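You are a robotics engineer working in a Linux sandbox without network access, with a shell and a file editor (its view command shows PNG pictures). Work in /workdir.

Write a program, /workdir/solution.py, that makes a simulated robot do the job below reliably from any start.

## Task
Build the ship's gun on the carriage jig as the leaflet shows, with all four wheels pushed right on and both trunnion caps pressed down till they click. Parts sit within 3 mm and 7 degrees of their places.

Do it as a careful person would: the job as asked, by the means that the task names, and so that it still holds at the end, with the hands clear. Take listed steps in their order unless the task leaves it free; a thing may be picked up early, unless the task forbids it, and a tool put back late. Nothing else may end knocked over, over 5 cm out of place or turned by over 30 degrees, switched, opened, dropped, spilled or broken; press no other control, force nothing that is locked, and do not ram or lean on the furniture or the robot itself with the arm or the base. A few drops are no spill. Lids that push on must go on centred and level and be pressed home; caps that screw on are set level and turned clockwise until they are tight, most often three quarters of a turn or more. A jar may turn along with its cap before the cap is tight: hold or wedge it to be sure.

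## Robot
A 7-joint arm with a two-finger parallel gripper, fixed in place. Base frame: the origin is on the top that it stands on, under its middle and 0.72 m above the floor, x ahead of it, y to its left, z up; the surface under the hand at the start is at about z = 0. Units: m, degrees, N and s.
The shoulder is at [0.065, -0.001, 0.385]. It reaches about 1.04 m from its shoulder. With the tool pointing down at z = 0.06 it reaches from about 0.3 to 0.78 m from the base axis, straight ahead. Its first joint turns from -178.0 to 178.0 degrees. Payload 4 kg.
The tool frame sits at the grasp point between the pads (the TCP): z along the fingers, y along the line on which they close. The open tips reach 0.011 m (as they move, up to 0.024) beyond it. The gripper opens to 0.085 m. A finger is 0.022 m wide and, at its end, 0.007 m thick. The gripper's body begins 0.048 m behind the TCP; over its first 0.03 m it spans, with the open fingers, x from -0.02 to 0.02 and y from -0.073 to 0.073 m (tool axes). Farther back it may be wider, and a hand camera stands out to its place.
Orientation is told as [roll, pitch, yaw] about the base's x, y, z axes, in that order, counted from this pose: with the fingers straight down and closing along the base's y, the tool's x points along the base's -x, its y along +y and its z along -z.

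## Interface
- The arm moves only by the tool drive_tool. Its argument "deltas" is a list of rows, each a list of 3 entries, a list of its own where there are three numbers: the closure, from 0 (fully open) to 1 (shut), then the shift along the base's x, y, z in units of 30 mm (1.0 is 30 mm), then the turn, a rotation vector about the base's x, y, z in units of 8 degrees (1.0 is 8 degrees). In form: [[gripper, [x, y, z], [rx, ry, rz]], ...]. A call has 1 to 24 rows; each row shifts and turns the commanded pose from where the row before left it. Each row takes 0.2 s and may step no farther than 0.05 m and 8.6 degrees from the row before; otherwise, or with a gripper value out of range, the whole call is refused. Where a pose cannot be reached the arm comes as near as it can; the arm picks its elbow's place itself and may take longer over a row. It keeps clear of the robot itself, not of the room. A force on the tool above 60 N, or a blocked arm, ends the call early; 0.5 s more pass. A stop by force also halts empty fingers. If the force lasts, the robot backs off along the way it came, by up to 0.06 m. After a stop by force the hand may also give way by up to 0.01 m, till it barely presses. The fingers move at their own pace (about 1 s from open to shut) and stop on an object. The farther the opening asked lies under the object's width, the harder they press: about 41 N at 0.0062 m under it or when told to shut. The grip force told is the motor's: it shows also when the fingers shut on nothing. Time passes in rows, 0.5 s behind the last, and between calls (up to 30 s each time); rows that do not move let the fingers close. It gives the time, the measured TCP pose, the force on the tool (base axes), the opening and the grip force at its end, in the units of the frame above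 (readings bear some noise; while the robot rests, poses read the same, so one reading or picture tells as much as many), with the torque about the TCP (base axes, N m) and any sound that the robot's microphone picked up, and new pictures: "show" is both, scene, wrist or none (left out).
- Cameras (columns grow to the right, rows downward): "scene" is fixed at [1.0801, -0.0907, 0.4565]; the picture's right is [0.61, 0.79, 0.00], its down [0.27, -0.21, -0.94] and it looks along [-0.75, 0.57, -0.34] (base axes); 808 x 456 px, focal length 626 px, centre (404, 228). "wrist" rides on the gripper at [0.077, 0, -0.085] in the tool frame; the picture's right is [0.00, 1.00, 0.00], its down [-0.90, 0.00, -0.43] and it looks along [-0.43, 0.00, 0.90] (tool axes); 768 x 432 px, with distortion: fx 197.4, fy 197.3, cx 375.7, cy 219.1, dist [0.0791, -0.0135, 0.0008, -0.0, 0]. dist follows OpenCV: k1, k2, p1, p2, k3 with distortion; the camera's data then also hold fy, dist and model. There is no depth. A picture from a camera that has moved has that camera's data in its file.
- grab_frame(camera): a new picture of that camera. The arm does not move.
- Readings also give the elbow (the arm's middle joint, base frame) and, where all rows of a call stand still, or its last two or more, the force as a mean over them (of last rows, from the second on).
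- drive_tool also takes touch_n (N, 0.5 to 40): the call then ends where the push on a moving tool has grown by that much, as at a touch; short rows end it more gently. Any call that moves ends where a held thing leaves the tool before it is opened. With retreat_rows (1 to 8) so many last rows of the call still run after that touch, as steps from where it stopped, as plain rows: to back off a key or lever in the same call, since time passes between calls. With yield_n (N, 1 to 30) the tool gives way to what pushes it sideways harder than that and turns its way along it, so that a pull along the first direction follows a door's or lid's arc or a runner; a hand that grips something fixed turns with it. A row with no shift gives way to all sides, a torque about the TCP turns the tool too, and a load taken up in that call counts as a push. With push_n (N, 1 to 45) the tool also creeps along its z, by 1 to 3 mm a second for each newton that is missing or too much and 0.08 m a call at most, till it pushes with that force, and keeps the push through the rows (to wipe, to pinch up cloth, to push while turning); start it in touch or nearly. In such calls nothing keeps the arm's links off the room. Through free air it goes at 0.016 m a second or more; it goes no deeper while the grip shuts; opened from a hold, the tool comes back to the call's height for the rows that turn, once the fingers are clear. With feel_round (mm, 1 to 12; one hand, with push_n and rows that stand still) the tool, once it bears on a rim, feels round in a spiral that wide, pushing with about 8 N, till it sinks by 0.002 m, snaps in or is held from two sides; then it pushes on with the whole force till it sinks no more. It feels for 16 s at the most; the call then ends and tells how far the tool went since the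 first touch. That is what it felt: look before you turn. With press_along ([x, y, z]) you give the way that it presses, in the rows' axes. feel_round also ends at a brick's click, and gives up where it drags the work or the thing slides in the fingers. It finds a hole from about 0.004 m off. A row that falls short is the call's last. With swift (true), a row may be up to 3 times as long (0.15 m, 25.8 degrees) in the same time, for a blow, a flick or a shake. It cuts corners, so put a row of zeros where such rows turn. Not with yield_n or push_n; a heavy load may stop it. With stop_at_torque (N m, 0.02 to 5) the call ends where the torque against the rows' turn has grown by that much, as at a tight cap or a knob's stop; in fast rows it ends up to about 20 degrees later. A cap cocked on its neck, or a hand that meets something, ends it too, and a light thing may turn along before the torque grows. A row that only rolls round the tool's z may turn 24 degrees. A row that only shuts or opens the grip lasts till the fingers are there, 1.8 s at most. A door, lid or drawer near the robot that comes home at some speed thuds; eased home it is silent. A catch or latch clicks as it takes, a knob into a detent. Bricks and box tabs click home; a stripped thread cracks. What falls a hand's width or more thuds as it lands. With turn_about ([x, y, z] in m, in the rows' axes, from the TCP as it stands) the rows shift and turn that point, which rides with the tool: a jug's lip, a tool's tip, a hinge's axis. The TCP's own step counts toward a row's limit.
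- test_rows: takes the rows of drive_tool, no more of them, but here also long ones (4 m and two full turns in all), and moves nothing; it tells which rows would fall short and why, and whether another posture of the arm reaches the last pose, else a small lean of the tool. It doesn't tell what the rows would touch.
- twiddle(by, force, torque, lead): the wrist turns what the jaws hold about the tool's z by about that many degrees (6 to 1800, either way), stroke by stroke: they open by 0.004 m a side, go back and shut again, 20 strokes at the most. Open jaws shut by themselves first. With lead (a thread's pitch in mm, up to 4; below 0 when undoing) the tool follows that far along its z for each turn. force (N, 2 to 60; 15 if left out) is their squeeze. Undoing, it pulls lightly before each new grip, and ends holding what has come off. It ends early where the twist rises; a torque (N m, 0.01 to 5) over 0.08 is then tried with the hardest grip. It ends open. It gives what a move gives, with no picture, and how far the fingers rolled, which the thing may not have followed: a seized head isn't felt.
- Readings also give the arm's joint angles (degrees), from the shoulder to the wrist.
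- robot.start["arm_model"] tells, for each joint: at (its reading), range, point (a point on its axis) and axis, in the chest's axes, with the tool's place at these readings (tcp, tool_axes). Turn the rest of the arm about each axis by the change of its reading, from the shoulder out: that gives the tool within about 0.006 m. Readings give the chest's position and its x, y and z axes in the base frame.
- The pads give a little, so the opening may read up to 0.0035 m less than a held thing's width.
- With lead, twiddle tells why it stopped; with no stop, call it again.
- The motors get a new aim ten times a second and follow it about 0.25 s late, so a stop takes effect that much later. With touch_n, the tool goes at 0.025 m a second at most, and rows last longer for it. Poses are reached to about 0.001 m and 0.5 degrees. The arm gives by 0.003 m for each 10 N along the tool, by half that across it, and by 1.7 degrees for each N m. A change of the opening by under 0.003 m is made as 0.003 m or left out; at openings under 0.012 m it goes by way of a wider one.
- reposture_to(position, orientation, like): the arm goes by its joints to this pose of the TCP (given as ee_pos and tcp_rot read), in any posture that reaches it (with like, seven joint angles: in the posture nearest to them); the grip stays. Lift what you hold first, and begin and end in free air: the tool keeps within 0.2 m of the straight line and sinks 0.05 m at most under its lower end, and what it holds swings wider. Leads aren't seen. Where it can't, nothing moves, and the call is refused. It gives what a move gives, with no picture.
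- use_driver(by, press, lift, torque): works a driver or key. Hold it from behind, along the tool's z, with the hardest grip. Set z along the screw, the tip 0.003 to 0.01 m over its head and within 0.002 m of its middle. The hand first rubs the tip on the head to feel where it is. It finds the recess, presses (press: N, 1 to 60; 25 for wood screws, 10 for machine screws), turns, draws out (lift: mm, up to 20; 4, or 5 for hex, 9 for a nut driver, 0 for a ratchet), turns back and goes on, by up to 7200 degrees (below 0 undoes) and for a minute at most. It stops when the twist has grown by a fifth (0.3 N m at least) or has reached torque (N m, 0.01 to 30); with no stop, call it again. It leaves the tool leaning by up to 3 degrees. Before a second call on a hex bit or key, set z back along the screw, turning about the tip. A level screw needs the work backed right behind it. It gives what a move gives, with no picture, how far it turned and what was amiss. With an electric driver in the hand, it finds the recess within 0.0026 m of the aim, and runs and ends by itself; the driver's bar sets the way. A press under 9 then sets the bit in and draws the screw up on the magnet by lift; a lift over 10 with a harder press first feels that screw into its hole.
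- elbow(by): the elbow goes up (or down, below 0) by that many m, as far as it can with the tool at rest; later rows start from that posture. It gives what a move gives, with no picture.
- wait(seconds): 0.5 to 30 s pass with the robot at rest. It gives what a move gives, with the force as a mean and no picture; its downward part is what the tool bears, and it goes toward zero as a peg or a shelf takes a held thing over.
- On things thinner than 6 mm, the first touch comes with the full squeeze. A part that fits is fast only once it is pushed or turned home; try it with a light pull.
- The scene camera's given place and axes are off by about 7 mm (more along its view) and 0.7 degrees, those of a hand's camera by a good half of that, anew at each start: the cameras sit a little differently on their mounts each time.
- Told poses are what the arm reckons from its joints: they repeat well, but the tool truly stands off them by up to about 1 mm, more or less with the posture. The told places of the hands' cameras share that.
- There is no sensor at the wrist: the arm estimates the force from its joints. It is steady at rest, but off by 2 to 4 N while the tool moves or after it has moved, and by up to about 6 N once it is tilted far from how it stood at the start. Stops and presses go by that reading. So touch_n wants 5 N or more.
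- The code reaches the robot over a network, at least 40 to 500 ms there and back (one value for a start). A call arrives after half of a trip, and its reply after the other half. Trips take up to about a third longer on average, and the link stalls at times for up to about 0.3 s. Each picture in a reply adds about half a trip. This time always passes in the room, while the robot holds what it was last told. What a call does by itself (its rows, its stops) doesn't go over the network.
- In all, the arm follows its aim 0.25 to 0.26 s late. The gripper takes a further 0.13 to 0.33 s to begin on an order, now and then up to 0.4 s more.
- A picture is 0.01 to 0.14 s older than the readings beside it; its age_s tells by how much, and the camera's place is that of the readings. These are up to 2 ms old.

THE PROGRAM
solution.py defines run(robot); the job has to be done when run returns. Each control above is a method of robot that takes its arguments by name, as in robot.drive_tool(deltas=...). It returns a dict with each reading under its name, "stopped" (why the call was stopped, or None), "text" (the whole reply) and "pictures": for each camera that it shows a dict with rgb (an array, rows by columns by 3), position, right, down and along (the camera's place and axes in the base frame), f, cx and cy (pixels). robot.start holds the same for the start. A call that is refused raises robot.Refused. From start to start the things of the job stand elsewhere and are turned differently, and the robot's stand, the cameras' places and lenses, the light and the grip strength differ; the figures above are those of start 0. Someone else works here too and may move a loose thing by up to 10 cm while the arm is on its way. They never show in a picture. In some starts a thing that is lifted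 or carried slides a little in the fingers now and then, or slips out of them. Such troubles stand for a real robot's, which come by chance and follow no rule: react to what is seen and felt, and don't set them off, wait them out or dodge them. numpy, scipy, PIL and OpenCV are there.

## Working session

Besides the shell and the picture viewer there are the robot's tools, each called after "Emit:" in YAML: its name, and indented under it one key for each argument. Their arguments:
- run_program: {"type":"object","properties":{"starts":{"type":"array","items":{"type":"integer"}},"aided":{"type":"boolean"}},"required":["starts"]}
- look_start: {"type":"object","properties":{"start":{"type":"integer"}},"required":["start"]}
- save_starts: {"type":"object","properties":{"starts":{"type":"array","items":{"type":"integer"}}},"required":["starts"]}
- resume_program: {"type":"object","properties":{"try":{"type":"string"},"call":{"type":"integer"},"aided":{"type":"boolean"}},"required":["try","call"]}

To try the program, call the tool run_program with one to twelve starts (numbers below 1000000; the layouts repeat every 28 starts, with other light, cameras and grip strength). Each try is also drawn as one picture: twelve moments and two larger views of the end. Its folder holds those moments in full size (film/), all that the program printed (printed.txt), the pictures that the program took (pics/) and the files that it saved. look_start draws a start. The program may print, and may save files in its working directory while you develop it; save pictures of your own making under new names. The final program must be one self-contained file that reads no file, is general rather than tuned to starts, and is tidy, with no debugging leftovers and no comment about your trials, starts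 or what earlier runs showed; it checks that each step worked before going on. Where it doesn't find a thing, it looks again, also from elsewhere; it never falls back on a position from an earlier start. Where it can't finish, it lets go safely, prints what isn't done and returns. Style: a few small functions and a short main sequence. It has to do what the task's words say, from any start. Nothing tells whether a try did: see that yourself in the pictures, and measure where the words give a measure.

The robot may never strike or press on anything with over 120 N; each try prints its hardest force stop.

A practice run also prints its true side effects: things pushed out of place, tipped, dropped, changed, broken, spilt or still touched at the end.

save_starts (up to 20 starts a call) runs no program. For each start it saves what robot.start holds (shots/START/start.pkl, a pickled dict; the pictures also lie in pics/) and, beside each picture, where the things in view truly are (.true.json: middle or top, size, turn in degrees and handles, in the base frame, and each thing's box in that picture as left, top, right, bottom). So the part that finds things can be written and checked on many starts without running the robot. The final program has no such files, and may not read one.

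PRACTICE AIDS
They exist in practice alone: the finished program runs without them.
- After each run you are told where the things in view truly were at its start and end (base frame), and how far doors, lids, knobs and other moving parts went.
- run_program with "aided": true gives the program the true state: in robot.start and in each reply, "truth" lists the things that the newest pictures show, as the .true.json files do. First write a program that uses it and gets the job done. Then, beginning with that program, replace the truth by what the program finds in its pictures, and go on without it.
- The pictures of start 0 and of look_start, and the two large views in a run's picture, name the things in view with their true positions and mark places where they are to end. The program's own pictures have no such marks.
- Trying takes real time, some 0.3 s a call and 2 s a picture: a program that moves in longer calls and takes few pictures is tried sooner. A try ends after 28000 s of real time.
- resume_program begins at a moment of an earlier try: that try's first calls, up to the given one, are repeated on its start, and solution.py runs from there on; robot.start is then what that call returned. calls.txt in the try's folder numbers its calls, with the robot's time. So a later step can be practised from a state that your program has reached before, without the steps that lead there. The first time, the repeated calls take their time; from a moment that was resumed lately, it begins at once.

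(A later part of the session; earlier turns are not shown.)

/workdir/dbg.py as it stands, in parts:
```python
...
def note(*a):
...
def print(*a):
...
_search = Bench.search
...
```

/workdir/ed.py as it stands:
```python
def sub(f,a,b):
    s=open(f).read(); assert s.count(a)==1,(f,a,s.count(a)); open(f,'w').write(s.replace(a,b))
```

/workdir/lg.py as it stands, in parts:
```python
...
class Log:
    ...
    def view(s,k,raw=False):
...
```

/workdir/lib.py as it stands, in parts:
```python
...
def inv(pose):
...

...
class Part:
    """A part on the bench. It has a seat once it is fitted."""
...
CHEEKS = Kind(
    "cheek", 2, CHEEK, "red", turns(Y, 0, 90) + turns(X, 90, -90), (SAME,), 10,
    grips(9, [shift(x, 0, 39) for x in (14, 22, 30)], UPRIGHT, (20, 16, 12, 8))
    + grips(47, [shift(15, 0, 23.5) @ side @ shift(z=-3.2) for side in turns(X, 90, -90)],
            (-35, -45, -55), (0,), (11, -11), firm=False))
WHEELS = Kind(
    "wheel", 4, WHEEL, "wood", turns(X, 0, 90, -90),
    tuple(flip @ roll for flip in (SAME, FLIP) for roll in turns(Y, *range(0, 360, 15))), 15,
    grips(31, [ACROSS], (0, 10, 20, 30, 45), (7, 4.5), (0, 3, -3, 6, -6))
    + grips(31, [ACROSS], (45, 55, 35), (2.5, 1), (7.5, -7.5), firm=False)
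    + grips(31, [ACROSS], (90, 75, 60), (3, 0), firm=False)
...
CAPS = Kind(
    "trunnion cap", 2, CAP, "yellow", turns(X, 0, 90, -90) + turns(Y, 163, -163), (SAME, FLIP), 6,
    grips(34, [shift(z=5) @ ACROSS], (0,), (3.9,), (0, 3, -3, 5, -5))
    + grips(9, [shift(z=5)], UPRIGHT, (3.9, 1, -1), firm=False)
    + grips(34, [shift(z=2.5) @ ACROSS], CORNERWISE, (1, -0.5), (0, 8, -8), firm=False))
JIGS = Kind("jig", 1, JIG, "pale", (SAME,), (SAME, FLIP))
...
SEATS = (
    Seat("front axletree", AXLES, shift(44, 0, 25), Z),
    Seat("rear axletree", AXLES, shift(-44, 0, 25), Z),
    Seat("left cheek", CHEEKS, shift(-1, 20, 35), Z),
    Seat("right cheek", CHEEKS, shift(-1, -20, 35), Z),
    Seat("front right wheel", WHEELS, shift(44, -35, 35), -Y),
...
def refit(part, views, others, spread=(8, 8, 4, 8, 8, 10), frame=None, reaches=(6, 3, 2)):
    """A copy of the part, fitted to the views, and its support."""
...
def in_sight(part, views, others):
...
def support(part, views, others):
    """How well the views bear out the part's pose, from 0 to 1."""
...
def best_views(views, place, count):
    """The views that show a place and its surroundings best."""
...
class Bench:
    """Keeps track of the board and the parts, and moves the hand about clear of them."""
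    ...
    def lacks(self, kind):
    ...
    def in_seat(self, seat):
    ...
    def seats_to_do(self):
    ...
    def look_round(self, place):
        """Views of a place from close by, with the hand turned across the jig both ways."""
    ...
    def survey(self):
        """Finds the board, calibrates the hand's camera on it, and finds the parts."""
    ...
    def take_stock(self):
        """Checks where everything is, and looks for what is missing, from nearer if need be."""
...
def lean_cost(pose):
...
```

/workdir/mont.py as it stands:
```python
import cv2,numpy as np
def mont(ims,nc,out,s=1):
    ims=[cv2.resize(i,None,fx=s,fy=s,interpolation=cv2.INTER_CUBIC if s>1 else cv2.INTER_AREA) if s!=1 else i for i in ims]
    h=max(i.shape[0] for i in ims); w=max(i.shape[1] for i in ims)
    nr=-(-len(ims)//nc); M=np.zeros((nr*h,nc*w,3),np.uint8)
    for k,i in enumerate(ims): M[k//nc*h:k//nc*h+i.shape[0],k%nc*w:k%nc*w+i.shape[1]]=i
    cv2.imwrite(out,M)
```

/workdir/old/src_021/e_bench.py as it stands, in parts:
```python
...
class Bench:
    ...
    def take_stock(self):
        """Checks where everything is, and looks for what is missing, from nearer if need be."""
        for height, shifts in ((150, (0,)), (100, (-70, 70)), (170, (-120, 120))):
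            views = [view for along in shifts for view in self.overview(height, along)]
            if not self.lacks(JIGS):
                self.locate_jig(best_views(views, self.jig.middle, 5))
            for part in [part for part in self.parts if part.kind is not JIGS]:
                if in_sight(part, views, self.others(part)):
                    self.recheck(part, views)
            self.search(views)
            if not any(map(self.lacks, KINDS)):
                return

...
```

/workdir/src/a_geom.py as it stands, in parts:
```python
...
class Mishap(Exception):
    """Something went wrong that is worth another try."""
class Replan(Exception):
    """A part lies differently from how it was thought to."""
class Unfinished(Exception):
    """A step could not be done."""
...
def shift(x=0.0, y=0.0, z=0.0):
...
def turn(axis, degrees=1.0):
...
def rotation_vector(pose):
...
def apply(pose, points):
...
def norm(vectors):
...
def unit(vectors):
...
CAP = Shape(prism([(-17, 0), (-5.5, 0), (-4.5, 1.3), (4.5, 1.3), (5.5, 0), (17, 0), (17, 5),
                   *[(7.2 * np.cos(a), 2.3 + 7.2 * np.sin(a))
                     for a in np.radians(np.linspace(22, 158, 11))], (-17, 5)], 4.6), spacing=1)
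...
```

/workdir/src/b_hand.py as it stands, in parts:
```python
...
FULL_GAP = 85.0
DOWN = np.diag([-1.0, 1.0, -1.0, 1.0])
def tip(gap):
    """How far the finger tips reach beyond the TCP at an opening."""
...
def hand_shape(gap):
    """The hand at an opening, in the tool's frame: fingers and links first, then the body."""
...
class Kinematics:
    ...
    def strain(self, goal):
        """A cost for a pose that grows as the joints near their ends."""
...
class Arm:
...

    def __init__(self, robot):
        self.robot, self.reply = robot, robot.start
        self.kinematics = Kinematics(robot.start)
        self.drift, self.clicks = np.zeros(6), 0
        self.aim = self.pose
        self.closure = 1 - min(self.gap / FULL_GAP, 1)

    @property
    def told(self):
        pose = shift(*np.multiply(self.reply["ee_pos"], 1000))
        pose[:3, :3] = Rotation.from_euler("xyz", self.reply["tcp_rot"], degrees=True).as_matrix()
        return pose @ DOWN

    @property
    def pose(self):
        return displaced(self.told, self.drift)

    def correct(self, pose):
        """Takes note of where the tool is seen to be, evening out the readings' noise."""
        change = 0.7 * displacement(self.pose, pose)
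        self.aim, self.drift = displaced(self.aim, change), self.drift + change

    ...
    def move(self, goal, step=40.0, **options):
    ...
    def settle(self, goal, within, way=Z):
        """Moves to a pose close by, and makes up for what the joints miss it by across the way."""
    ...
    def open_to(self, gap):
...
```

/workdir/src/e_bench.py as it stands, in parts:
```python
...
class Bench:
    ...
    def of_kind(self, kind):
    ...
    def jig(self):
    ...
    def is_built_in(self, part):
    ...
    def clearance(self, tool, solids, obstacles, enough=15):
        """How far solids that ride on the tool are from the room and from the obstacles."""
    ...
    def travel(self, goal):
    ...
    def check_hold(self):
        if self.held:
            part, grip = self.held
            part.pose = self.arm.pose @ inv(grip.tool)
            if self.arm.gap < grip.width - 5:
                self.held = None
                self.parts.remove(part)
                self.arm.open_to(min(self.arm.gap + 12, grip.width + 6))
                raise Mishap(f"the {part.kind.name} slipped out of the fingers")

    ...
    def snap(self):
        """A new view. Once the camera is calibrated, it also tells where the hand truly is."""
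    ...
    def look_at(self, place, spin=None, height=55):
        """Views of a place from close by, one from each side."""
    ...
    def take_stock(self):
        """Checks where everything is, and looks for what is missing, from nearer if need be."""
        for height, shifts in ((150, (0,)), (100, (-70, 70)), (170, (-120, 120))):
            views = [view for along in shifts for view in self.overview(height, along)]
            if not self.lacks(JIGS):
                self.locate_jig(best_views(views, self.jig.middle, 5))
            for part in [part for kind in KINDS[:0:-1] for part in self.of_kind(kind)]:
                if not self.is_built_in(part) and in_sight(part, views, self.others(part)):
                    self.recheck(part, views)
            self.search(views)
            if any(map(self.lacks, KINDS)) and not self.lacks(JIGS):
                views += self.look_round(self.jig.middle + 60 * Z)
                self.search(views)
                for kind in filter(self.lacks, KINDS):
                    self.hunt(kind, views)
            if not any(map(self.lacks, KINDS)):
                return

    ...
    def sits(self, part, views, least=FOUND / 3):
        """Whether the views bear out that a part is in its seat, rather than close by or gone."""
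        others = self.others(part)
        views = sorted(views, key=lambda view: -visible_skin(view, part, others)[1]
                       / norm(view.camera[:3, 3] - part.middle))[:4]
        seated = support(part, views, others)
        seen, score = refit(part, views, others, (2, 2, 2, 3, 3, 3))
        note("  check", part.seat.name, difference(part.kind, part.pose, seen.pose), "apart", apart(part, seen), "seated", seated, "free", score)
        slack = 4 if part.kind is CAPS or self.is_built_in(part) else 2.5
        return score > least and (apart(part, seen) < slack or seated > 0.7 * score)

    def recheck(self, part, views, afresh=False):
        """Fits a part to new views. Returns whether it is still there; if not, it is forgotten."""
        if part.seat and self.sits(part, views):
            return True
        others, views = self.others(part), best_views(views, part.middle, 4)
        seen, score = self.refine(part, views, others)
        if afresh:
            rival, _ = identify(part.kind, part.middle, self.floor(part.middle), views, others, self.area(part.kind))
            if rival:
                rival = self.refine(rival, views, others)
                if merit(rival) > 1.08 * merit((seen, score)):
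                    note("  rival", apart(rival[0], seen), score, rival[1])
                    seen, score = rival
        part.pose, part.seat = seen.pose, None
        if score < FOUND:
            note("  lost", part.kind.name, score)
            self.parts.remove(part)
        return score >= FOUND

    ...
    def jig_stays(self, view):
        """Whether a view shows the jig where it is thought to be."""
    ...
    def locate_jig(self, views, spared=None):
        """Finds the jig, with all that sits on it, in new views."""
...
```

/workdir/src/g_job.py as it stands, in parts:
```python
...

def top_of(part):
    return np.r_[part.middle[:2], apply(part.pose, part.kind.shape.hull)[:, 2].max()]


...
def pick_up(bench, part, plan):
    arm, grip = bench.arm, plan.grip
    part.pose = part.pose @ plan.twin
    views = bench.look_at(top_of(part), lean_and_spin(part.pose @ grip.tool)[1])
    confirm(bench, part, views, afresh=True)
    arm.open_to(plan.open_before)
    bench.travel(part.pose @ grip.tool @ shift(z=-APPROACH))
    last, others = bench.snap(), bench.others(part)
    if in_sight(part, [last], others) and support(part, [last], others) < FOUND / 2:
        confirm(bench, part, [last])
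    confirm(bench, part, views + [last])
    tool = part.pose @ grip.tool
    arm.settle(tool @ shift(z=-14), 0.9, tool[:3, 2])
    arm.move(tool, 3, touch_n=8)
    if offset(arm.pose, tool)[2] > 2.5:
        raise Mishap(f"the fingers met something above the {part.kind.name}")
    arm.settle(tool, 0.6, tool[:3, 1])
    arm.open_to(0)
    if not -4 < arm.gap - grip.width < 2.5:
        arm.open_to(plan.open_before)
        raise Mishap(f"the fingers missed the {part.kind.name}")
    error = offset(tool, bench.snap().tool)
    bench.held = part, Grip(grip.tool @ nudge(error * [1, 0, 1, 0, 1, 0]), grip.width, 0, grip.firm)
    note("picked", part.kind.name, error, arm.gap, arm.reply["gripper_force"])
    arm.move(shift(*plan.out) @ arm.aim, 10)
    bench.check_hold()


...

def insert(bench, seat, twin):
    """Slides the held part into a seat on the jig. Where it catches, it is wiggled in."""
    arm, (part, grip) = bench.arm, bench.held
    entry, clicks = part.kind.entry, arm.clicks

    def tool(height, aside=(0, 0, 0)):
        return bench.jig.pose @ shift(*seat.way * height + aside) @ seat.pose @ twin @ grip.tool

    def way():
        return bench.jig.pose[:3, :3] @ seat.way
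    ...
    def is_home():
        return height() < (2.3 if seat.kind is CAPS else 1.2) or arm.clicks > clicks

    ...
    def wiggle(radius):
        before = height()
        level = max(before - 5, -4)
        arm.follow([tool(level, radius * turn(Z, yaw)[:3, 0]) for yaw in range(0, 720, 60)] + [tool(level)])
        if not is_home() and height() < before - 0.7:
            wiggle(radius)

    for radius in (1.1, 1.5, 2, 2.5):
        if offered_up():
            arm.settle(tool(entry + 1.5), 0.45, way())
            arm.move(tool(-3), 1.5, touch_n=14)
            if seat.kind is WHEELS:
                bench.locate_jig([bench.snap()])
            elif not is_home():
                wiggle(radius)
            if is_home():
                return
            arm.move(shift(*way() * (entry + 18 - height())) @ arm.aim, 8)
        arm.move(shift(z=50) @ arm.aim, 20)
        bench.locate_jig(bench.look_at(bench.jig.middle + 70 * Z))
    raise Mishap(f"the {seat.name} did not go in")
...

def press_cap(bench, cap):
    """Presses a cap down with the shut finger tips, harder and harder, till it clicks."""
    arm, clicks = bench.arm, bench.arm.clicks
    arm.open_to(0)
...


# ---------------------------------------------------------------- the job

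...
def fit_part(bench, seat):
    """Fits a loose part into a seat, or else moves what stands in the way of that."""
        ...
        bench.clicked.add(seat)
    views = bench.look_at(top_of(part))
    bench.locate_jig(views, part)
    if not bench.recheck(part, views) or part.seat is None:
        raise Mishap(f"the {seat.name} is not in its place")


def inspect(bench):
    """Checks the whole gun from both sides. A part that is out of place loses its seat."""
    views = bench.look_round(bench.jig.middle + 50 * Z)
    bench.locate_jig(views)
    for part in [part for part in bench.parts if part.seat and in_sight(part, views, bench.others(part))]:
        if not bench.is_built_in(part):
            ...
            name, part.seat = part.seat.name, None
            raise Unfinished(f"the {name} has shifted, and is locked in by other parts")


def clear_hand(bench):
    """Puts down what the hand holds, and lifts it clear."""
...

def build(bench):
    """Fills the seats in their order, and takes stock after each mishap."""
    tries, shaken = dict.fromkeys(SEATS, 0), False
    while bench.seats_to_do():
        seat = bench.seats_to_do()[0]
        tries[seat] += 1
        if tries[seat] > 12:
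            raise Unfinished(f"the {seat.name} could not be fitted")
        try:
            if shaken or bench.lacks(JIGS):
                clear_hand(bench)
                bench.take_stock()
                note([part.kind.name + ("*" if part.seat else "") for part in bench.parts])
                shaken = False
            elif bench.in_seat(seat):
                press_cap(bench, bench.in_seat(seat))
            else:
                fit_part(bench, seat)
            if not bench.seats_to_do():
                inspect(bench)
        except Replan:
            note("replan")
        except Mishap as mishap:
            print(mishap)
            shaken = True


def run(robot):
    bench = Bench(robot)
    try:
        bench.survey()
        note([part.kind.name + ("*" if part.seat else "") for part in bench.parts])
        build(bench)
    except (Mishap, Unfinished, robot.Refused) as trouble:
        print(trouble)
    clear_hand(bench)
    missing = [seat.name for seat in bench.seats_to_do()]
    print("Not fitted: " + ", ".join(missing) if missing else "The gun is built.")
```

```bash
cd /workdir; export OMP_NUM_THREADS=1 OPENBLAS_NUM_THREADS=1; cat > t_tail.py <<'E'
from lg import *
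import re
for s in sys.argv[1:]:
    L=Log(s); txt=open(L.dir+'/x_notes.txt').read()
    ks=[int(m.group(1)) for m in re.finditer(r'p(\d+) +check (?:barrel|left trunnion cap|right trunnion cap) .*seated 0\.(?!00)',txt)]
    for k in sorted(set(ks)):
        vs=[L.view(k-2),L.view(k-1)]; parts=vs[1].parts; out=[]
        for c in parts:
            if c.kind is CHEEKS and c.seat:
                others=[p for p in parts if p is not c]
                seen,score=refit(c,vs,others,(2,2,2,3,3,2),c.pose@shift(50),(6,3,2))
                d=inv(c.pose)@seen.pose
                out.append(f"{c.seat.name[0]} tail {np.round(apply(d,[-50,0,16])-[-50,0,16],1)} top {np.round(apply(d,[37,0,47])-[37,0,47],1)} rot {np.round(rotation_vector(d)[:2],1)} {support(c,vs,others):.2f} {score:.2f}")
        print(s[4:],k,' | '.join(out))
E
(python3 t_tail.py 025_start14 025_start1 025_start2 025_start3 > /tmp/a1 &  python3 t_tail.py 025_start5 025_start9 025_start17 025_start19 >/tmp/a2; wait); cat /tmp/a1 /tmp/a2
```

```text
start14 95 r tail [-0.5  0.   0.2] top [-0.6 -0.3  0.3] rot [ 0.3 -0.1] 0.56 0.64 | l tail [-0.5  0.2  0.2] top [-0.5  0.5  0.3] rot [-0.6 -0.1] 0.54 0.70
start14 103 r tail [-0.3 -0.3  0.2] top [-0.3 -0.   0.1] rot [-1.1  0.1] 0.65 0.67 | l tail [-0.2  0.1 -0. ] top [-0.3  0.2  0.3] rot [-0.2 -0.2] 0.57 0.55
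start14 123 r tail [ 1.  -0.2  4.2] top [ 2.  -1.6  1.1] rot [2.3 2. ] 0.30 0.52 | l tail [-0.5  0.8 -0.4] top [-0.6  1.2 -0.1] rot [-0.6 -0.2] 0.20 0.45
start14 141 r tail [-0.4 -0.8  0. ] top [-0.5 -3.8  0.2] rot [ 4.7 -0.2] 0.28 0.56 | l tail [0.2 0.3 3.3] top [-0.4 -4.3  4.6] rot [ 1.3 -0.8] 0.17 0.31
start1 107 r tail [-0.6 -0.1  0.2] top [-0.6 -0.6  0.1] rot [0.8 0.1] 0.50 0.63 | l tail [-0.3  0.3  0.1] top [-0.4  0.6  0.3] rot [-0.6 -0.1] 0.54 0.69
start1 122 r tail [-0.3 -0.2  0.4] top [-0.3  0.1  0.4] rot [-1.5 -0. ] 0.59 0.63 | l tail [-0.1  0.   0.1] top [-0.2  0.3  0.6] rot [-0.6 -0.3] 0.54 0.53
start1 137 r tail [-0.3  0.  -0.1] top [-0.6 -0.2  0.6] rot [ 0.6 -0.4] 0.52 0.57 | l tail [-0.3  0.7 -0.1] top [-0.4  0.2  0.4] rot [ 1.4 -0.3] 0.34 0.47
start1 142 r tail [ 0.3 -0.2  0.6] top [ 0.4 -0.4  0.4] rot [0.  0.2] 0.40 0.57 | l tail [-0.3  0.   0.3] top [-0.4  0.2  0.5] rot [ 0.9 -0.1] 0.54 0.60
start2 109 r tail [-0.2 -0.1  0. ] top [-0.3 -0.5  0.3] rot [ 1.  -0.2] 0.56 0.65 | l tail [-0.   0.2  0.2] top [-0.1  0.6  0.4] rot [-0.5 -0.1] 0.54 0.63
start2 124 r tail [-0.3 -0.1  0.5] top [-0.1  0.4  0.1] rot [-1.8  0.3] 0.60 0.68 | l tail [ 0.1 -0.2  0. ] top [0.  0.2 0.3] rot [-0.3 -0.2] 0.50 0.48
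start2 140 r tail [-0.1  0.2 -0. ] top [-0.3 -0.1  0.4] rot [ 0.2 -0.3] 0.54 0.55 | l tail [0.6 0.4 0.4] top [ 0.7 -0.1  0.2] rot [1.1 0.1] 0.31 0.37
start2 145 r tail [ 0.3 -0.3  0.4] top [ 0.4 -0.3  0.3] rot [-0.1  0.1] 0.40 0.59 | l tail [ 0.5 -0.1  0.1] top [ 0.5 -0.2  0.2] rot [ 0.4 -0.1] 0.49 0.54
start3 95 l tail [-0.3  0.1 -0. ] top [-0.4  1.   0.2] rot [-1.2 -0.2] 0.45 0.63 | r tail [-0.4  0.1 -0. ] top [-0.6 -0.1  0.5] rot [ 0.3 -0.4] 0.58 0.64
start3 115 l tail [-0.  -0.6  0.9] top [0.2 0.3 0.2] rot [0.7 0.5] 0.62 0.68 | r tail [-0.2 -0.2  0.2] top [-0.2 -0.   0.3] rot [ 0.4 -0.1] 0.70 0.72
start3 123 l tail [ 0.2 -0.5  0.2] top [0.1 0.2 0.5] rot [-0.6 -0.2] 0.46 0.50 | r tail [-0.3 -0.7  0.4] top [-0.3  0.1  0.2] rot [-1.5  0.1] 0.56 0.59
start3 139 l tail [0.1 0.2 0.7] top [0.3 0.1 0.1] rot [1.5 0.4] 0.36 0.39 | r tail [-0.2 -0.2  0.1] top [-0.4 -0.3  0.6] rot [ 0.7 -0.4] 0.46 0.50
start3 144 l tail [ 0.2 -0.6  0.2] top [0.1 0.1 0.4] rot [-0.3 -0.1] 0.50 0.55 | r tail [ 0.2 -0.5  0.6] top [ 0.3 -0.8  0.3] rot [0.3 0.1] 0.29 0.57
start5 97 r tail [ 0.2 -0.3  0.1] top [ 0.1 -0.3  0.3] rot [ 0.4 -0.1] 0.61 0.63 | l tail [-0.2  0.1  0.2] top [-0.2  0.4  0.3] rot [-0.5 -0.1] 0.58 0.65
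start5 112 r tail [0.  0.  0.1] top [-0.1  0.1  0.5] rot [ 0.1 -0.3] 0.74 0.76 | l tail [-0.2  0.1  0.1] top [-0.3 -0.1  0.2] rot [ 0.4 -0.1] 0.46 0.49
start5 128 r tail [ 0.3 -0.2 -0. ] top [ 0.1 -0.6  0.7] rot [ 0.6 -0.4] 0.47 0.53 | l tail [0.3 0.2 0. ] top [ 0.2 -0.4  0.2] rot [ 0.9 -0.1] 0.35 0.37
start5 133 r tail [ 0.4 -0.1  0.3] top [ 0.4 -0.2  0.3] rot [-0.3  0. ] 0.49 0.59 | l tail [0.1 0.1 0.2] top [0.1 0.1 0.1] rot [0.1 0.1] 0.56 0.58
start9 134 r tail [-0.2  0.   0.2] top [-0.2 -0.5  0.3] rot [ 0.5 -0.1] 0.59 0.67 | l tail [-0.3 -0.1  0.4] top [-0.3 -0.1  0.6] rot [-0.  -0.1] 0.71 0.73
start9 142 r tail [-0.5  0.1  0.3] top [-0.6  0.1  0.8] rot [ 0.3 -0.3] 0.67 0.74 | l tail [-0.4  0.   0.3] top [-0.4  0.1  0.2] rot [0.3 0.1] 0.46 0.49
start9 151 r tail [-0.2  0.2  0.1] top [-0.4 -0.4  0.6] rot [ 0.7 -0.3] 0.51 0.52 | l tail [-0.3  0.5 -0.2] top [-0.4 -0.1  0.1] rot [ 0.6 -0.2] 0.39 0.43
start9 156 r tail [-0.4 -0.1  0.6] top [-0.3 -0.8  0.4] rot [0.5 0.1] 0.39 0.58 | l tail [-0.3  0.   0.2] top [-0.3 -0.1  0.2] rot [-0.2 -0. ] 0.55 0.57
start17 108 l tail [-0.4  0.1  0.5] top [-0.3  0.3  0.4] rot [-0.1  0.1] 0.62 0.70 | r tail [-0.3  0.3  0.3] top [-0.3  0.1  0.3] rot [ 0.1 -0. ] 0.66 0.71
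start17 116 l tail [-0.5  0.1  0.1] top [-0.6 -0.1  0.3] rot [ 0.4 -0.1] 0.48 0.54 | r tail [-0.5  0.1  0.1] top [-0.6 -0.   0.3] rot [ 0.1 -0.1] 0.70 0.74
start17 125 l tail [-0.1  0.5 -0.4] top [-0.4 -0.3  0.3] rot [ 0.2 -0.4] 0.40 0.41 | r tail [-0.3  0.   0. ] top [-0.4 -0.4  0.3] rot [ 0.2 -0.2] 0.58 0.60
start17 130 l tail [-0.4  0.1  0.3] top [-0.5 -0.2  0.7] rot [ 0.1 -0.2] 0.55 0.55 | r tail [-0.3 -0.1  0.5] top [-0.3 -0.7  0.5] rot [0.4 0. ] 0.46 0.59
start19 102 r tail [ 0.1 -0.1  0.1] top [ 0.1 -0.6  0.1] rot [ 1.1 -0. ] 0.57 0.68 | l tail [-0.   0.2  0.2] top [-0.   1.2  0.2] rot [-1.3 -0.1] 0.46 0.70
start19 121 r tail [-0.1  0.1  0.1] top [-0.1  0.2  0.2] rot [-0.3 -0.1] 0.70 0.77 | l tail [ 0.3 -0.2  0.2] top [ 0.3 -1.   0.3] rot [ 1.7 -0.1] 0.25 0.39
start19 137 r tail [0.1 0.1 0. ] top [-0.  -0.1  0.4] rot [ 0.3 -0.2] 0.57 0.57 | l tail [ 0.7  0.7 -0.3] top [ 0.5 -0.3  0.1] rot [ 1.4 -0.3] 0.32 0.38
start19 142 r tail [ 0.1 -0.1  0.4] top [ 0.1 -0.1  0.4] rot [-0. -0.] 0.56 0.59 | l tail [ 0.5 -0.   0.2] top [ 0.4 -0.2  0.3] rot [ 0.3 -0.1] 0.52 0.56
```

```bash
cd /workdir; export OMP_NUM_THREADS=1 OPENBLAS_NUM_THREADS=1; cp -r src old/src_025; python3 - <<'E'
from ed import sub
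g='src/g_job.py'
sub(g,'''    arm.open_to(0)
    if not -4 < arm.gap - grip.width < 2.5:
''','''    arm.open_to(grip.width - (3.5 if part.kind is CAPS and grip.firm else 7))
    if arm.is_empty or not -4 < arm.gap - grip.width < 2.5:
''')
sub(g,'''def insert(bench, seat, twin):
''','''def push(bench, tool, heights, limit):
    """Steps down over a pose till something clicks or the force reaches a limit. Returns the height.

    The arm swerves under load, and the cheeks tip easily towards the muzzle, so each step steers back.
    """
    arm, clicks, free = bench.arm, bench.arm.clicks, bench.arm.force
    steer = bias = -0.3 * bench.jig.pose[:3, 0]
    for height in heights:
        arm.move(shift(*steer + height * Z) @ tool, 1.5)
        place = (arm.pose - tool)[:3, 3]
        note("  push", height, place @ bench.jig.pose[:3, :3], (arm.force - free) @ bench.jig.pose[:3, :3], steer @ bench.jig.pose[:3, :3])
        if arm.clicks > clicks or norm(arm.force - free) > limit:
            break
        steer = steer + 0.6 * (bias - place * [1, 1, 0])
        steer = unit(steer) * min(norm(steer), 1.2 + 0.25 * max(0, place[2] - height))
    return place[2]


def insert(bench, seat, twin):
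''')
sub(g,'''(2.3 if seat.kind is CAPS else 1.2)''','''(ON_PINS if seat.kind is CAPS else 1.2)''')
sub(g,'''        level = max(before - 5, -4)
''','''        level = max(before - (2.5 if seat.kind is CAPS else 5), -4)
''')
sub(g,'''            arm.move(tool(-3), 1.5, touch_n=14)
            if seat.kind is WHEELS:
''','''            if seat.kind is CAPS:
                push(bench, tool(0), np.arange(6, -1, -1.5), 6)
            else:
                arm.move(tool(-3), 1.5, touch_n=14)
            if seat.kind is WHEELS:
''')
s=open(g).read()
a=s.index('def press_cap'); b=s.index('# ---------------------------------------------------------------- the job')
s=s[:a]+'''def poise(bench, part, spots):
    """Brings the shut finger tips over one of the spots on a fitted part. Returns the pose of touch."""
    arm, obstacles = bench.arm, bench.obstacles(part)
    outward = -np.sign(part.seat.pose[1, 3])
    tools = [part.pose @ shift(*spot) @ turn(X, outward * lean) @ turn(Z, spin) @ DOWN @ shift(z=-tip(0))
             for spot in spots for lean in (0, 10, 20) for spin in (0, 90, -90, 180)]
    tool = min(tools, key=lambda tool: arm.kinematics.strain(tool) + 4 * lean_cost(tool)
               - 4 * bench.clearance(tool, hand_shape(0), obstacles, 2.5))
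    arm.open_to(0)
    bench.travel(shift(z=18) @ tool)
    if not bench.jig_stays(bench.snap()):
        bench.locate_jig(bench.look_at(bench.jig.middle + 70 * Z))
        raise Replan()
    arm.settle(shift(z=7.5) @ tool, 0.6)
    return tool


def press_cap(bench, cap):
    """Feels whether a cap is on its pins, and presses it, harder and harder, till it clicks."""
    arm, clicks = bench.arm, bench.arm.clicks
    tool = poise(bench, cap, [(0, -np.sign(cap.seat.pose[1, 3]), CAP.high[2])])
    height = push(bench, tool, np.arange(6, -2, -1.5), 6)
    if height < ON_PINS and arm.clicks == clicks:
        height = push(bench, tool, np.arange(-3, -28, -1.5), 40)
    arm.move(shift(z=25) @ tool, 5)
    if arm.clicks == clicks:
        if height > 1:
            cap.seat = None
            raise Mishap("the trunnion cap did not go down")
        print(f"the {cap.seat.name} is down, but it did not click as it was pressed")
    bench.clicked.add(cap.seat)
    check_fit(bench, cap)


def press_cheek(bench, cheek):
    """Presses down the tail of a cheek that has tipped and jammed."""
    side = np.sign(cheek.seat.pose[1, 3])
    tool = poise(bench, cheek, [(x, side * y, z) for x, z in ((-37, 23), (-21, 31)) for y in (2, 4)])
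    push(bench, tool, np.arange(6, -10, -1.5), 15)
    bench.arm.move(shift(z=25) @ tool, 5)


def check_fit(bench, part):
    """Looks at a part that has just been fitted, and rights the cheeks if that has tipped them."""
    name = part.seat.name
    for _ in range(3):
        views = bench.look_at(top_of(part))
        bench.locate_jig(views, part)
        tipped = [cheek for cheek in bench.of_kind(CHEEKS) if cheek.seat and bench.is_tipped(cheek, views)]
        if not tipped:
            break
        for cheek in tipped:
            press_cheek(bench, cheek)
    if not bench.recheck(part, views) or part.seat is None:
        raise Mishap(f"the {name} is not in its place")


'''+s[b:]
open(g,'w').write(s)
sub(g,'''    views = bench.look_at(top_of(part))
    bench.locate_jig(views, part)
    if not bench.recheck(part, views) or part.seat is None:
        raise Mishap(f"the {seat.name} is not in its place")
''','''    check_fit(bench, part)
''')
sub(g,'''def top_of(part):''','''ON_PINS = 3.2


def top_of(part):''')
e='src/e_bench.py'
sub(e,'''            if self.arm.gap < grip.width - 5:
''','''            if self.arm.is_empty:
''')
sub(e,'''        slack = 4 if part.kind is CAPS or self.is_built_in(part) else 2.5
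''','''        slack = 4 if self.is_built_in(part) else 7 if part.kind is CAPS else 2.5
''')
sub(e,'''    def recheck(self, part, views, afresh=False):
        """Fits a part to new views. Returns whether it is still there; if not, it is forgotten."""
        if part.seat and self.sits(part, views):
''','''    def is_tipped(self, cheek, views):
        """Whether the views show that the tail of a fitted cheek has risen."""
        others, tail = self.others(cheek), (-50, 0, 16)
        seen, score = refit(cheek, views, others, (2, 2, 2, 3, 3, 2), cheek.pose @ shift(50))
        note(None, "tail", apply(seen.pose - cheek.pose, tail)[2], score)
        return score > max(0.25, 1.2 * support(cheek, views, others)) and apply(seen.pose - cheek.pose, tail)[2] > 1.8

    def recheck(self, part, views, afresh=False):
        """Fits a part to new views. Returns whether it is still there; if not, it is forgotten."""
        if self.is_built_in(part) or part.seat and self.sits(part, views):
''')
sub(e,'''                if not self.is_built_in(part) and in_sight(part, views, self.others(part)):
''','''                if in_sight(part, views, self.others(part)):
''')
h='src/b_hand.py'
sub(h,'''    @property
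    def force(self):''','''    @property
    def is_empty(self):
        """Whether the fingers have come to the opening that they were asked for."""
        return self.gap < FULL_GAP * (1 - self.closure) + 1.5

    @property
    def force(self):''')
E
grep -n "FULL_GAP =" -A3 src/*.py; grep -n "def tip" -A6 src/*.py; grep -n "def unit" -A4 src/a_geom.py; grep -n "def apply" -A4 src/a_geom.py; python3 - <<'E'
from lg import *
L=Log('025_start14')
import collections
print(sorted(collections.Counter(round(q[5]*1000,1) for q in L.quiet if q[1]=='joints').items()))
E
```

```text
src/b_hand.py:5:FULL_GAP = 85.0
src/b_hand.py-6-DOWN = np.diag([-1.0, 1.0, -1.0, 1.0])
src/b_hand.py-7-
src/b_hand.py-8-
src/b_hand.py:9:def tip(gap):
src/b_hand.py-10-    """How far the finger tips reach beyond the TCP at an opening."""
src/b_hand.py-11-    return np.sqrt(57.5 ** 2 - (gap / 2 - 5.5) ** 2) - 33.6
src/b_hand.py-12-
src/b_hand.py-13-
src/b_hand.py-14-class Cloud:
src/b_hand.py-15-    """Points, sorted into cells so that the far ones are soon passed over."""
82:def unit(vectors):
83-    return vectors / (norm(vectors)[..., None] + 1e-12)
84-
85-
86-def wrap(degrees):
74:def apply(pose, points):
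75-    return np.asarray(points) @ pose[:3, :3].T + pose[:3, 3]
76-
77-
78-def norm(vectors):
[(0.0, 8), (8.8, 17), (14.1, 19), (22.1, 10), (22.4, 7), (22.7, 9), (23.2, 17), (27.2, 6), (27.5, 5), (28.0, 16), (30.7, 33), (33.9, 40), (36.0, 11), (40.0, 4), (41.3, 6), (43.2, 1), (44.8, 41), (45.1, 8), (47.7, 26), (48.0, 84), (48.3, 15), (48.8, 2), (49.3, 1), (85.1, 14)]
```

```bash
cd /workdir; export OMP_NUM_THREADS=1 OPENBLAS_NUM_THREADS=1; python3 - <<'E'
from ed import sub
g='src/g_job.py'
s=open(g).read()
a=s.index('def check_fit'); b=s.index('# ---------------------------------------------------------------- the job')
s=s[:a]+'''def look_over(bench, look, place, spared=None):
    """Views of a place on the gun. A cheek that they show tipped is righted first."""
    for _ in range(3):
        views = look(place)
        bench.locate_jig(views, spared)
        tipped = [cheek for cheek in bench.of_kind(CHEEKS) if cheek.seat and bench.is_tipped(cheek, views)]
        if not tipped:
            break
        for cheek in tipped:
            press_cheek(bench, cheek)
    return views


def check_fit(bench, part):
    name, views = part.seat.name, look_over(bench, bench.look_at, top_of(part), part)
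    if not bench.recheck(part, views) or part.seat is None:
        raise Mishap(f"the {name} is not in its place")


'''+s[b:]
a=s.index('def build(bench)')
s=s[:a]+'''def build(bench):
    """Fills the seats in their order, takes stock after each mishap, and inspects the gun at the end."""
    tries, shaken = collections.Counter(), False
    while True:
        seat = next(iter(bench.seats_to_do()), None)
        tries[seat] += 1
        if tries[seat] > 12:
            raise Unfinished(f"the {seat.name} could not be fitted" if seat else "the gun could not be checked")
        try:
            if shaken or bench.lacks(JIGS):
                clear_hand(bench)
                bench.take_stock()
                note([part.kind.name + ("*" if part.seat else "") for part in bench.parts])
                shaken = False
            elif seat is None:
                if passes_inspection(bench):
                    return
            elif bench.in_seat(seat):
                press_cap(bench, bench.in_seat(seat))
            else:
                fit_part(bench, seat)
        except Replan:
            note("replan")
        except Mishap as mishap:
            print(mishap)
            shaken = True


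def run(robot):
    bench = Bench(robot)
    try:
        bench.survey()
        note([part.kind.name + ("*" if part.seat else "") for part in bench.parts])
        build(bench)
        print("The gun is built.")
    except (Mishap, Unfinished, robot.Refused) as trouble:
        print(f"Stopped: {trouble}. Not fitted:", ", ".join(seat.name for seat in bench.seats_to_do()) or "none")
    clear_hand(bench)
'''
open(g,'w').write(s)
sub(g,'''def inspect(bench):''','''def passes_inspection(bench):''')
sub(g,'''    views = bench.look_round(bench.jig.middle + 50 * Z)
    bench.locate_jig(views)
''','''    views = look_over(bench, bench.look_round, bench.jig.middle + 50 * Z)
''')
sub(g,'''has shifted, and is locked in by other parts")
''','''has shifted, and is locked in by other parts")
    return not bench.seats_to_do()
''')
E
head -30 src/a_geom.py; cat build.sh
```

```text
"""Builds the ship's gun on the carriage jig, in the order of the leaflet.

Lengths are in mm, angles in degrees, and a pose is a 4 x 4 matrix. Parts are found by
fitting their shapes to the hand camera's pictures, which are calibrated on the mat's grid.
"""
import itertools
from dataclasses import dataclass
from functools import lru_cache

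import cv2
import numpy as np
from scipy.optimize import least_squares
from scipy.spatial import ConvexHull, cKDTree
from scipy.spatial.transform import Rotation


class Mishap(Exception):
    """Something went wrong that is worth another try."""


class Replan(Exception):
    """A part lies differently from how it was thought to."""


class Unfinished(Exception):
    """A step could not be done."""


# ---------------------------------------------------------------- poses

#!/bin/bash
# usage: build.sh [extra files...]  -> solution.py (and lib.py without the extras)
cd /workdir; cat $(LC_ALL=C ls src/*.py) > lib.py; cat lib.py "$@" > solution.py
```

```bash
cd /workdir; export OMP_NUM_THREADS=1 OPENBLAS_NUM_THREADS=1; sed -i 's/^import itertools$/import collections\nimport itertools/' src/a_geom.py; tail -3 runs/026_start14/calls.txt; cat > seed.py <<'E'
SEED = 12
def search2(self, views):
    if not self.parts:
        j = Part(JIGS, self.board @ shift(0, 35)); j = refit(j, best_views(views, j.middle, 5), [], (9, 9, .01, .01, .01, 5), reaches=(9, 6, 3, 2))[0]
        self.parts = [j] + [Part(s.kind, j.pose @ s.pose, s) for s in SEATS[:SEED]]
        self.locate_jig(best_views(views, j.middle, 5))
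    _search(self, views)
Bench.search = search2
_build = build
def build(bench):
    look_over(bench, bench.look_at, top_of(bench.in_seat(SEATS[SEED - 1])))
    _build(bench)
E
./build.sh dbg.py seed.py; python3 -c "import solution"
```

```text
397 622.4 s grab_frame
398 623.9 s drive_tool
399 624.0 s grab_frame
```

Emit:
resume_program:
  try: "026_start14"
  call: 399
  aided: true

```text
start 14: the program ran to its end; ended at 808 s after 123 calls; force stops 0; side effects: none; picture: runs/027_start14/film.png
truly, at the start (base frame, m): axletree middle [0.299, 0.062, 0.016], turned 166.0 degrees; carriage cheek middle [0.18, 0.184, 0.036], turned 90.0 degrees; axletree middle [0.385, 0.085, 0.019], turned -15.0 degrees; carriage cheek middle [0.235, 0.184, 0.036], turned 90.0 degrees; carriage wheel middle [0.33, 0.54, 0.024], turned 90.0 degrees; carriage wheel middle [0.33, 0.602, 0.024], turned 90.0 degrees; carriage wheel middle [0.385, 0.54, 0.024], turned 90.0 degrees; carriage wheel middle [0.404, 0.618, 0.024], turned -108.0 degrees; quoin middle [0.461, 0.273, 0.019], turned -2.0 degrees; gun barrel middle [0.21, 0.623, 0.028], turned 90.0 degrees; trunnion cap middle [0.33, 0.675, 0.021], turned 90.0 degrees; trunnion cap middle [0.385, 0.675, 0.021], turned 90.0 degrees; gun carriage leaflet middle [-0.028, 0.469, 0.133], turned 89.0 degrees; carriage jig middle [0.255, 0.4, 0.027], turned 90.0 degrees; gun carriage board middle [0.29, 0.4, 0.014], turned 90.0 degrees
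truly, at the end (base frame, m): axletree middle [0.255, 0.357, 0.044], turned 90.0 degrees; carriage cheek middle [0.275, 0.401, 0.071], turned 90.0 degrees; axletree middle [0.255, 0.445, 0.044], turned -90.0 degrees; carriage cheek middle [0.235, 0.401, 0.071], turned 90.0 degrees; carriage wheel middle [0.291, 0.445, 0.043], turned 90.0 degrees; carriage wheel middle [0.22, 0.445, 0.043], turned 90.0 degrees; carriage wheel middle [0.29, 0.357, 0.043], turned -90.0 degrees; carriage wheel middle [0.22, 0.357, 0.043], turned -90.0 degrees; quoin middle [0.256, 0.351, 0.06], turned 90.0 degrees; gun barrel middle [0.254, 0.431, 0.087], turned 90.0 degrees; trunnion cap middle [0.235, 0.438, 0.096], turned 90.0 degrees; trunnion cap middle [0.275, 0.438, 0.096], turned -90.0 degrees; carriage jig middle [0.255, 0.401, 0.027], turned 90.0 degrees; gun carriage board middle [0.29, 0.4, 0.014], turned 90.0 degrees; gun carriage leaflet middle [-0.028, 0.469, 0.133], turned 89.0 degrees
the left trunnion cap is down, but it did not click as it was pressed
the right trunnion cap is down, but it did not click as it was pressed
The gun is built.
real 230 cpu 32 calls 123 pics 26
```

```bash
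cd /workdir; cut -c1-170 runs/027_start14/x_notes.txt | grep -v "check .* wheel"; python3 - <<'E'
from lg import *
L=Log('027_start14')
print([ (q[0],round(q[2],1),round(q[3],2)) for q in L.quiet if q[1]=='tail'])
E
```

```text
 24 p11    jig [-0.1 -0.5  0.2] 0.35 5
 24 p11  ['jig', 'axletree*', 'axletree*', 'cheek*', 'cheek*', 'wheel*', 'wheel*', 'wheel*', 'wheel*', 'quoin*', 'barrel*', 'trunnion cap*', 'trunnion cap*']
 28 p13    jig [ 0.4 -0.1 -0.1] 0.42 1
 31 p14    stays [-0.2 -0.0 -0.0] 0.33
 34 p14    push 6.00 [-0.3 -0.4  6.3] [-0.6  0.3  0.9] [-0.3 -0.0 -0.0]
 35 p14    push 4.50 [-0.7 -0.1  4.0] [-1.0  0.3  0.8] [-0.3  0.2 -0.0]
 36 p14    push 3.00 [0.3 0.5 3.0] [-1.7  0.5  1.4] [-0.1  0.3 -0.0]
 37 p14    push 1.50 [-0.8 -0.2  0.8] [-0.8  0.7  1.0] [-0.5  0.0 -0.0]
 38 p14    push 0.00 [-0.6 -0.2 -0.0] [0.4 0.7 1.6] [-0.2  0.1 -0.0]
 39 p14    push -1.50 [ 0.1 -0.2 -0.2] [-1.6  0.6  4.4] [-0.0  0.3 -0.0]
 40 p14    push -3.00 [ 0.1 -0.2 -0.3] [-1.6 -0.2  6.6] [-0.3  0.4 -0.0]
 41 p14    push -4.50 [ 0.3 -1.3 -0.7] [-2.3 -0.6 10.5] [-0.5  0.5 -0.0]
 42 p14    push -6.00 [ 0.5 -1.1 -0.8] [-1.7 -1.7 12.4] [-0.9  1.3 -0.0]
 43 p14    push -7.50 [ 0.5 -1.0 -0.8] [-2.1 -2.3 16.8] [-1.4  2.0 -0.0]
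 48 p16    jig [-0.1  0.2 -0.3] 0.53 1
 51 p17    stays [-0.1  0.1  0.3] 0.53
 55 p17    push 6.00 [-0.7 -0.1  6.5] [-1.5 -1.7 -0.1] [-0.3 -0.0 -0.0]
 56 p17    push 4.50 [-0.9  0.0  5.0] [-2.1 -0.3  0.8] [-0.1  0.1 -0.0]
 57 p17    push 3.00 [-0.9  0.0  2.8] [-1.7  0.5  0.1] [ 0.3  0.0 -0.0]
 58 p17    push 1.50 [0.1 0.0 1.3] [-1.7 -0.3 -0.6] [ 0.7  0.0 -0.0]
 59 p17    push 0.00 [0.0 0.0 0.5] [-2.8 -0.6  2.5] [ 0.4  0.0 -0.0]
 60 p17    push -1.50 [0.0 0.2 0.3] [-3.2 -0.4  4.8] [ 0.2  0.0 -0.0]
 61 p17    push -3.00 [0.0 0.0 0.2] [0.5 0.3 1.7] [-0.3 -0.0 -0.0]
 62 p17    push -4.50 [0.1 0.0 0.1] [-0.9  1.3  6.8] [-0.5 -0.0  0.0]
 63 p17    push -6.00 [ 0.1  0.5 -0.0] [-1.0  0.8  8.2] [-0.7 -0.0  0.0]
 64 p17    push -7.50 [ 0.2 -0.3  0.1] [-1.5  2.4 12.5] [-1.0 -0.3  0.0]
 65 p17    push -9.00 [ 0.3  0.1 -0.0] [-2.1  2.5 16.1] [-1.3 -0.2  0.0]
 66 p17    push -10.50 [ 0.5  0.4 -0.1] [-2.7  2.6 18.4] [-1.6 -0.2  0.0]
 67 p17    push -12.00 [ 0.5  0.0 -0.1] [-2.9  3.1 21.8] [-2.1 -0.5  0.0]
 68 p17    push -13.50 [ 0.6 -0.1 -0.1] [-3.6  3.4 23.9] [-2.6 -0.5  0.0]
 69 p17    push -15.00 [ 0.5  0.1 -0.2] [-3.1  3.4 27.3] [-3.1 -0.4  0.0]
 70 p17    push -16.50 [ 0.6  0.2 -0.2] [-3.6  3.6 29.3] [-3.6 -0.5  0.0]
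 71 p17    push -18.00 [ 0.6 -0.1 -0.2] [-3.7  4.3 33.0] [-4.1 -0.6  0.0]
 72 p17    push -19.50 [ 0.6  0.0 -0.3] [-4.2  4.1 36.6] [-4.7 -0.6  0.0]
 73 p17    push -21.00 [ 0.6  0.0 -0.3] [-3.6  4.4 38.2] [-5.2 -0.6  0.0]
 74 p17    push -22.50 [ 0.4 -0.2 -0.2] [-3.5  5.1 41.9] [-5.8 -0.6  0.0]
 75 p17  PRINT the left trunnion cap is down, but it did not click as it was pressed
 79 p19    jig [ 0.2 -0.3 -0.1] 0.54 1
 82 p20    stays [-0.1 -0.1  0.1] 0.52
 88 p20    push 6.00 [0.2 0.3 5.8] [-0.4 -0.8  0.6] [-0.3  0.0 -0.0]
 89 p20    push 4.50 [0.2 0.1 4.8] [0.1 0.4 1.7] [-0.6 -0.2  0.0]
 90 p20    push 3.00 [-0.0  0.3  2.7] [ 1.5 -0.1  1.8] [-0.8 -0.2  0.0]
 91 p20    push 1.50 [-0.9 -0.4  1.6] [0.4 0.2 2.1] [-1.0 -0.4  0.0]
 92 p20    push 0.00 [ 0.4 -0.2  0.9] [-1.3 -2.5  3.8] [-0.6 -0.1 -0.0]
 93 p20    push -1.50 [ 0.3 -0.4  0.6] [ 0.0 -2.2  6.7] [-1.0  0.1 -0.0]
 94 p20    push -3.00 [ 0.4 -0.5  0.5] [-1.7 -0.1  2.3] [-0.3  0.0 -0.0]
 95 p20    push -4.50 [ 0.5 -0.7  0.4] [-1.9 -0.5  4.1] [-0.7  0.3 -0.0]
 96 p20    push -6.00 [ 0.6 -1.1  0.3] [-3.0 -0.5  7.6] [-1.2  0.8 -0.0]
 97 p20    push -7.50 [ 0.7 -1.1  0.2] [-3.0 -0.8  9.4] [-1.7  1.4 -0.0]
 98 p20    push -9.00 [ 0.6 -1.1  0.2] [-2.5 -1.0 12.7] [-2.2  2.1 -0.0]
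 99 p20    push -10.50 [ 0.6 -0.9  0.2] [-2.3 -1.4 14.2] [-2.5  2.5 -0.0]
100 p20    push -12.00 [ 0.7 -1.2  0.1] [-2.4 -1.6 18.2] [-2.7  2.8 -0.0]
101 p20    push -13.50 [ 0.7 -1.3 -0.0] [-2.8 -1.9 21.8] [-2.9  3.1 -0.0]
102 p20    push -15.00 [ 0.8 -1.2 -0.0] [-3.3 -1.9 23.7] [-3.0  3.4 -0.0]
103 p20    push -16.50 [ 0.9 -1.3 -0.0] [-3.7 -2.3 27.2] [-3.3  3.7 -0.0]
104 p20    push -18.00 [ 0.9 -1.3 -0.0] [-4.1 -2.3 29.0] [-3.5  4.0 -0.0]
105 p20    push -19.50 [ 0.7 -2.0 -0.3] [-5.4 -2.5 32.5] [-3.8  4.3 -0.0]
106 p20    push -21.00 [ 0.9 -3.0 -0.2] [-5.5 -3.6 34.4] [-3.7  4.7 -0.0]
107 p20    push -22.50 [ 1.2 -2.0 -0.2] [-6.2 -3.2 36.1] [-3.6  5.3 -0.0]
108 p20    push -24.00 [ 1.3 -2.2 -0.2] [-7.3 -3.6 39.6] [-3.8  5.6 -0.0]
109 p20  PRINT the right trunnion cap is down, but it did not click as it was pressed
113 p22    jig [0.5 0.5 0.5] 0.54 1
121 p26    jig [ 0.1 -0.2 -0.1] 0.56 1
121 p26    check left cheek [ 0.1 -0.2  0.2 -0.2  0.0 -0.1] apart 0.41 seated 0.58 free 0.56
121 p26    check right cheek [ 0.1  0.2  0.3  0.1 -0.1  0.0] apart 0.48 seated 0.53 free 0.51
121 p26    check barrel [ 1.2  0.4  0.4  2.1 -0.5  0.2] apart 2.09 seated 0.33 free 0.46
121 p26    check left trunnion cap [ 0.0 -0.2  0.3 -0.4 -0.0 -0.0] apart 0.39 seated 0.65 free 0.67
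121 p26    check right trunnion cap [ 0.1  0.2  0.4 -0.1  0.3  0.1] apart 0.58 seated 0.64 free 0.68
121 p26  PRINT The gun is built.
123 p26  PRINT real 230 cpu 32 calls 123 pics 26
[(28, np.float64(4.1), np.float64(0.6)), (28, np.float64(4.6), np.float64(0.39)), (48, np.float64(0.4), np.float64(0.46)), (48, np.float64(0.3), np.float64(0.47)), (79, np.float64(0.2), np.float64(0.46)), (79, np.float64(0.2), np.float64(0.64)), (113, np.float64(0.2), np.float64(0.39)), (113, np.float64(-0.1), np.float64(0.6)), (121, np.float64(0.2), np.float64(0.56)), (121, np.float64(0.3), np.float64(0.51))]
```

```bash
cd /workdir; export OMP_NUM_THREADS=1 OPENBLAS_NUM_THREADS=1; ./build.sh dbg.py; python3 -c "import solution"; cp -r src old/src_028
```

```text
(no output)
```

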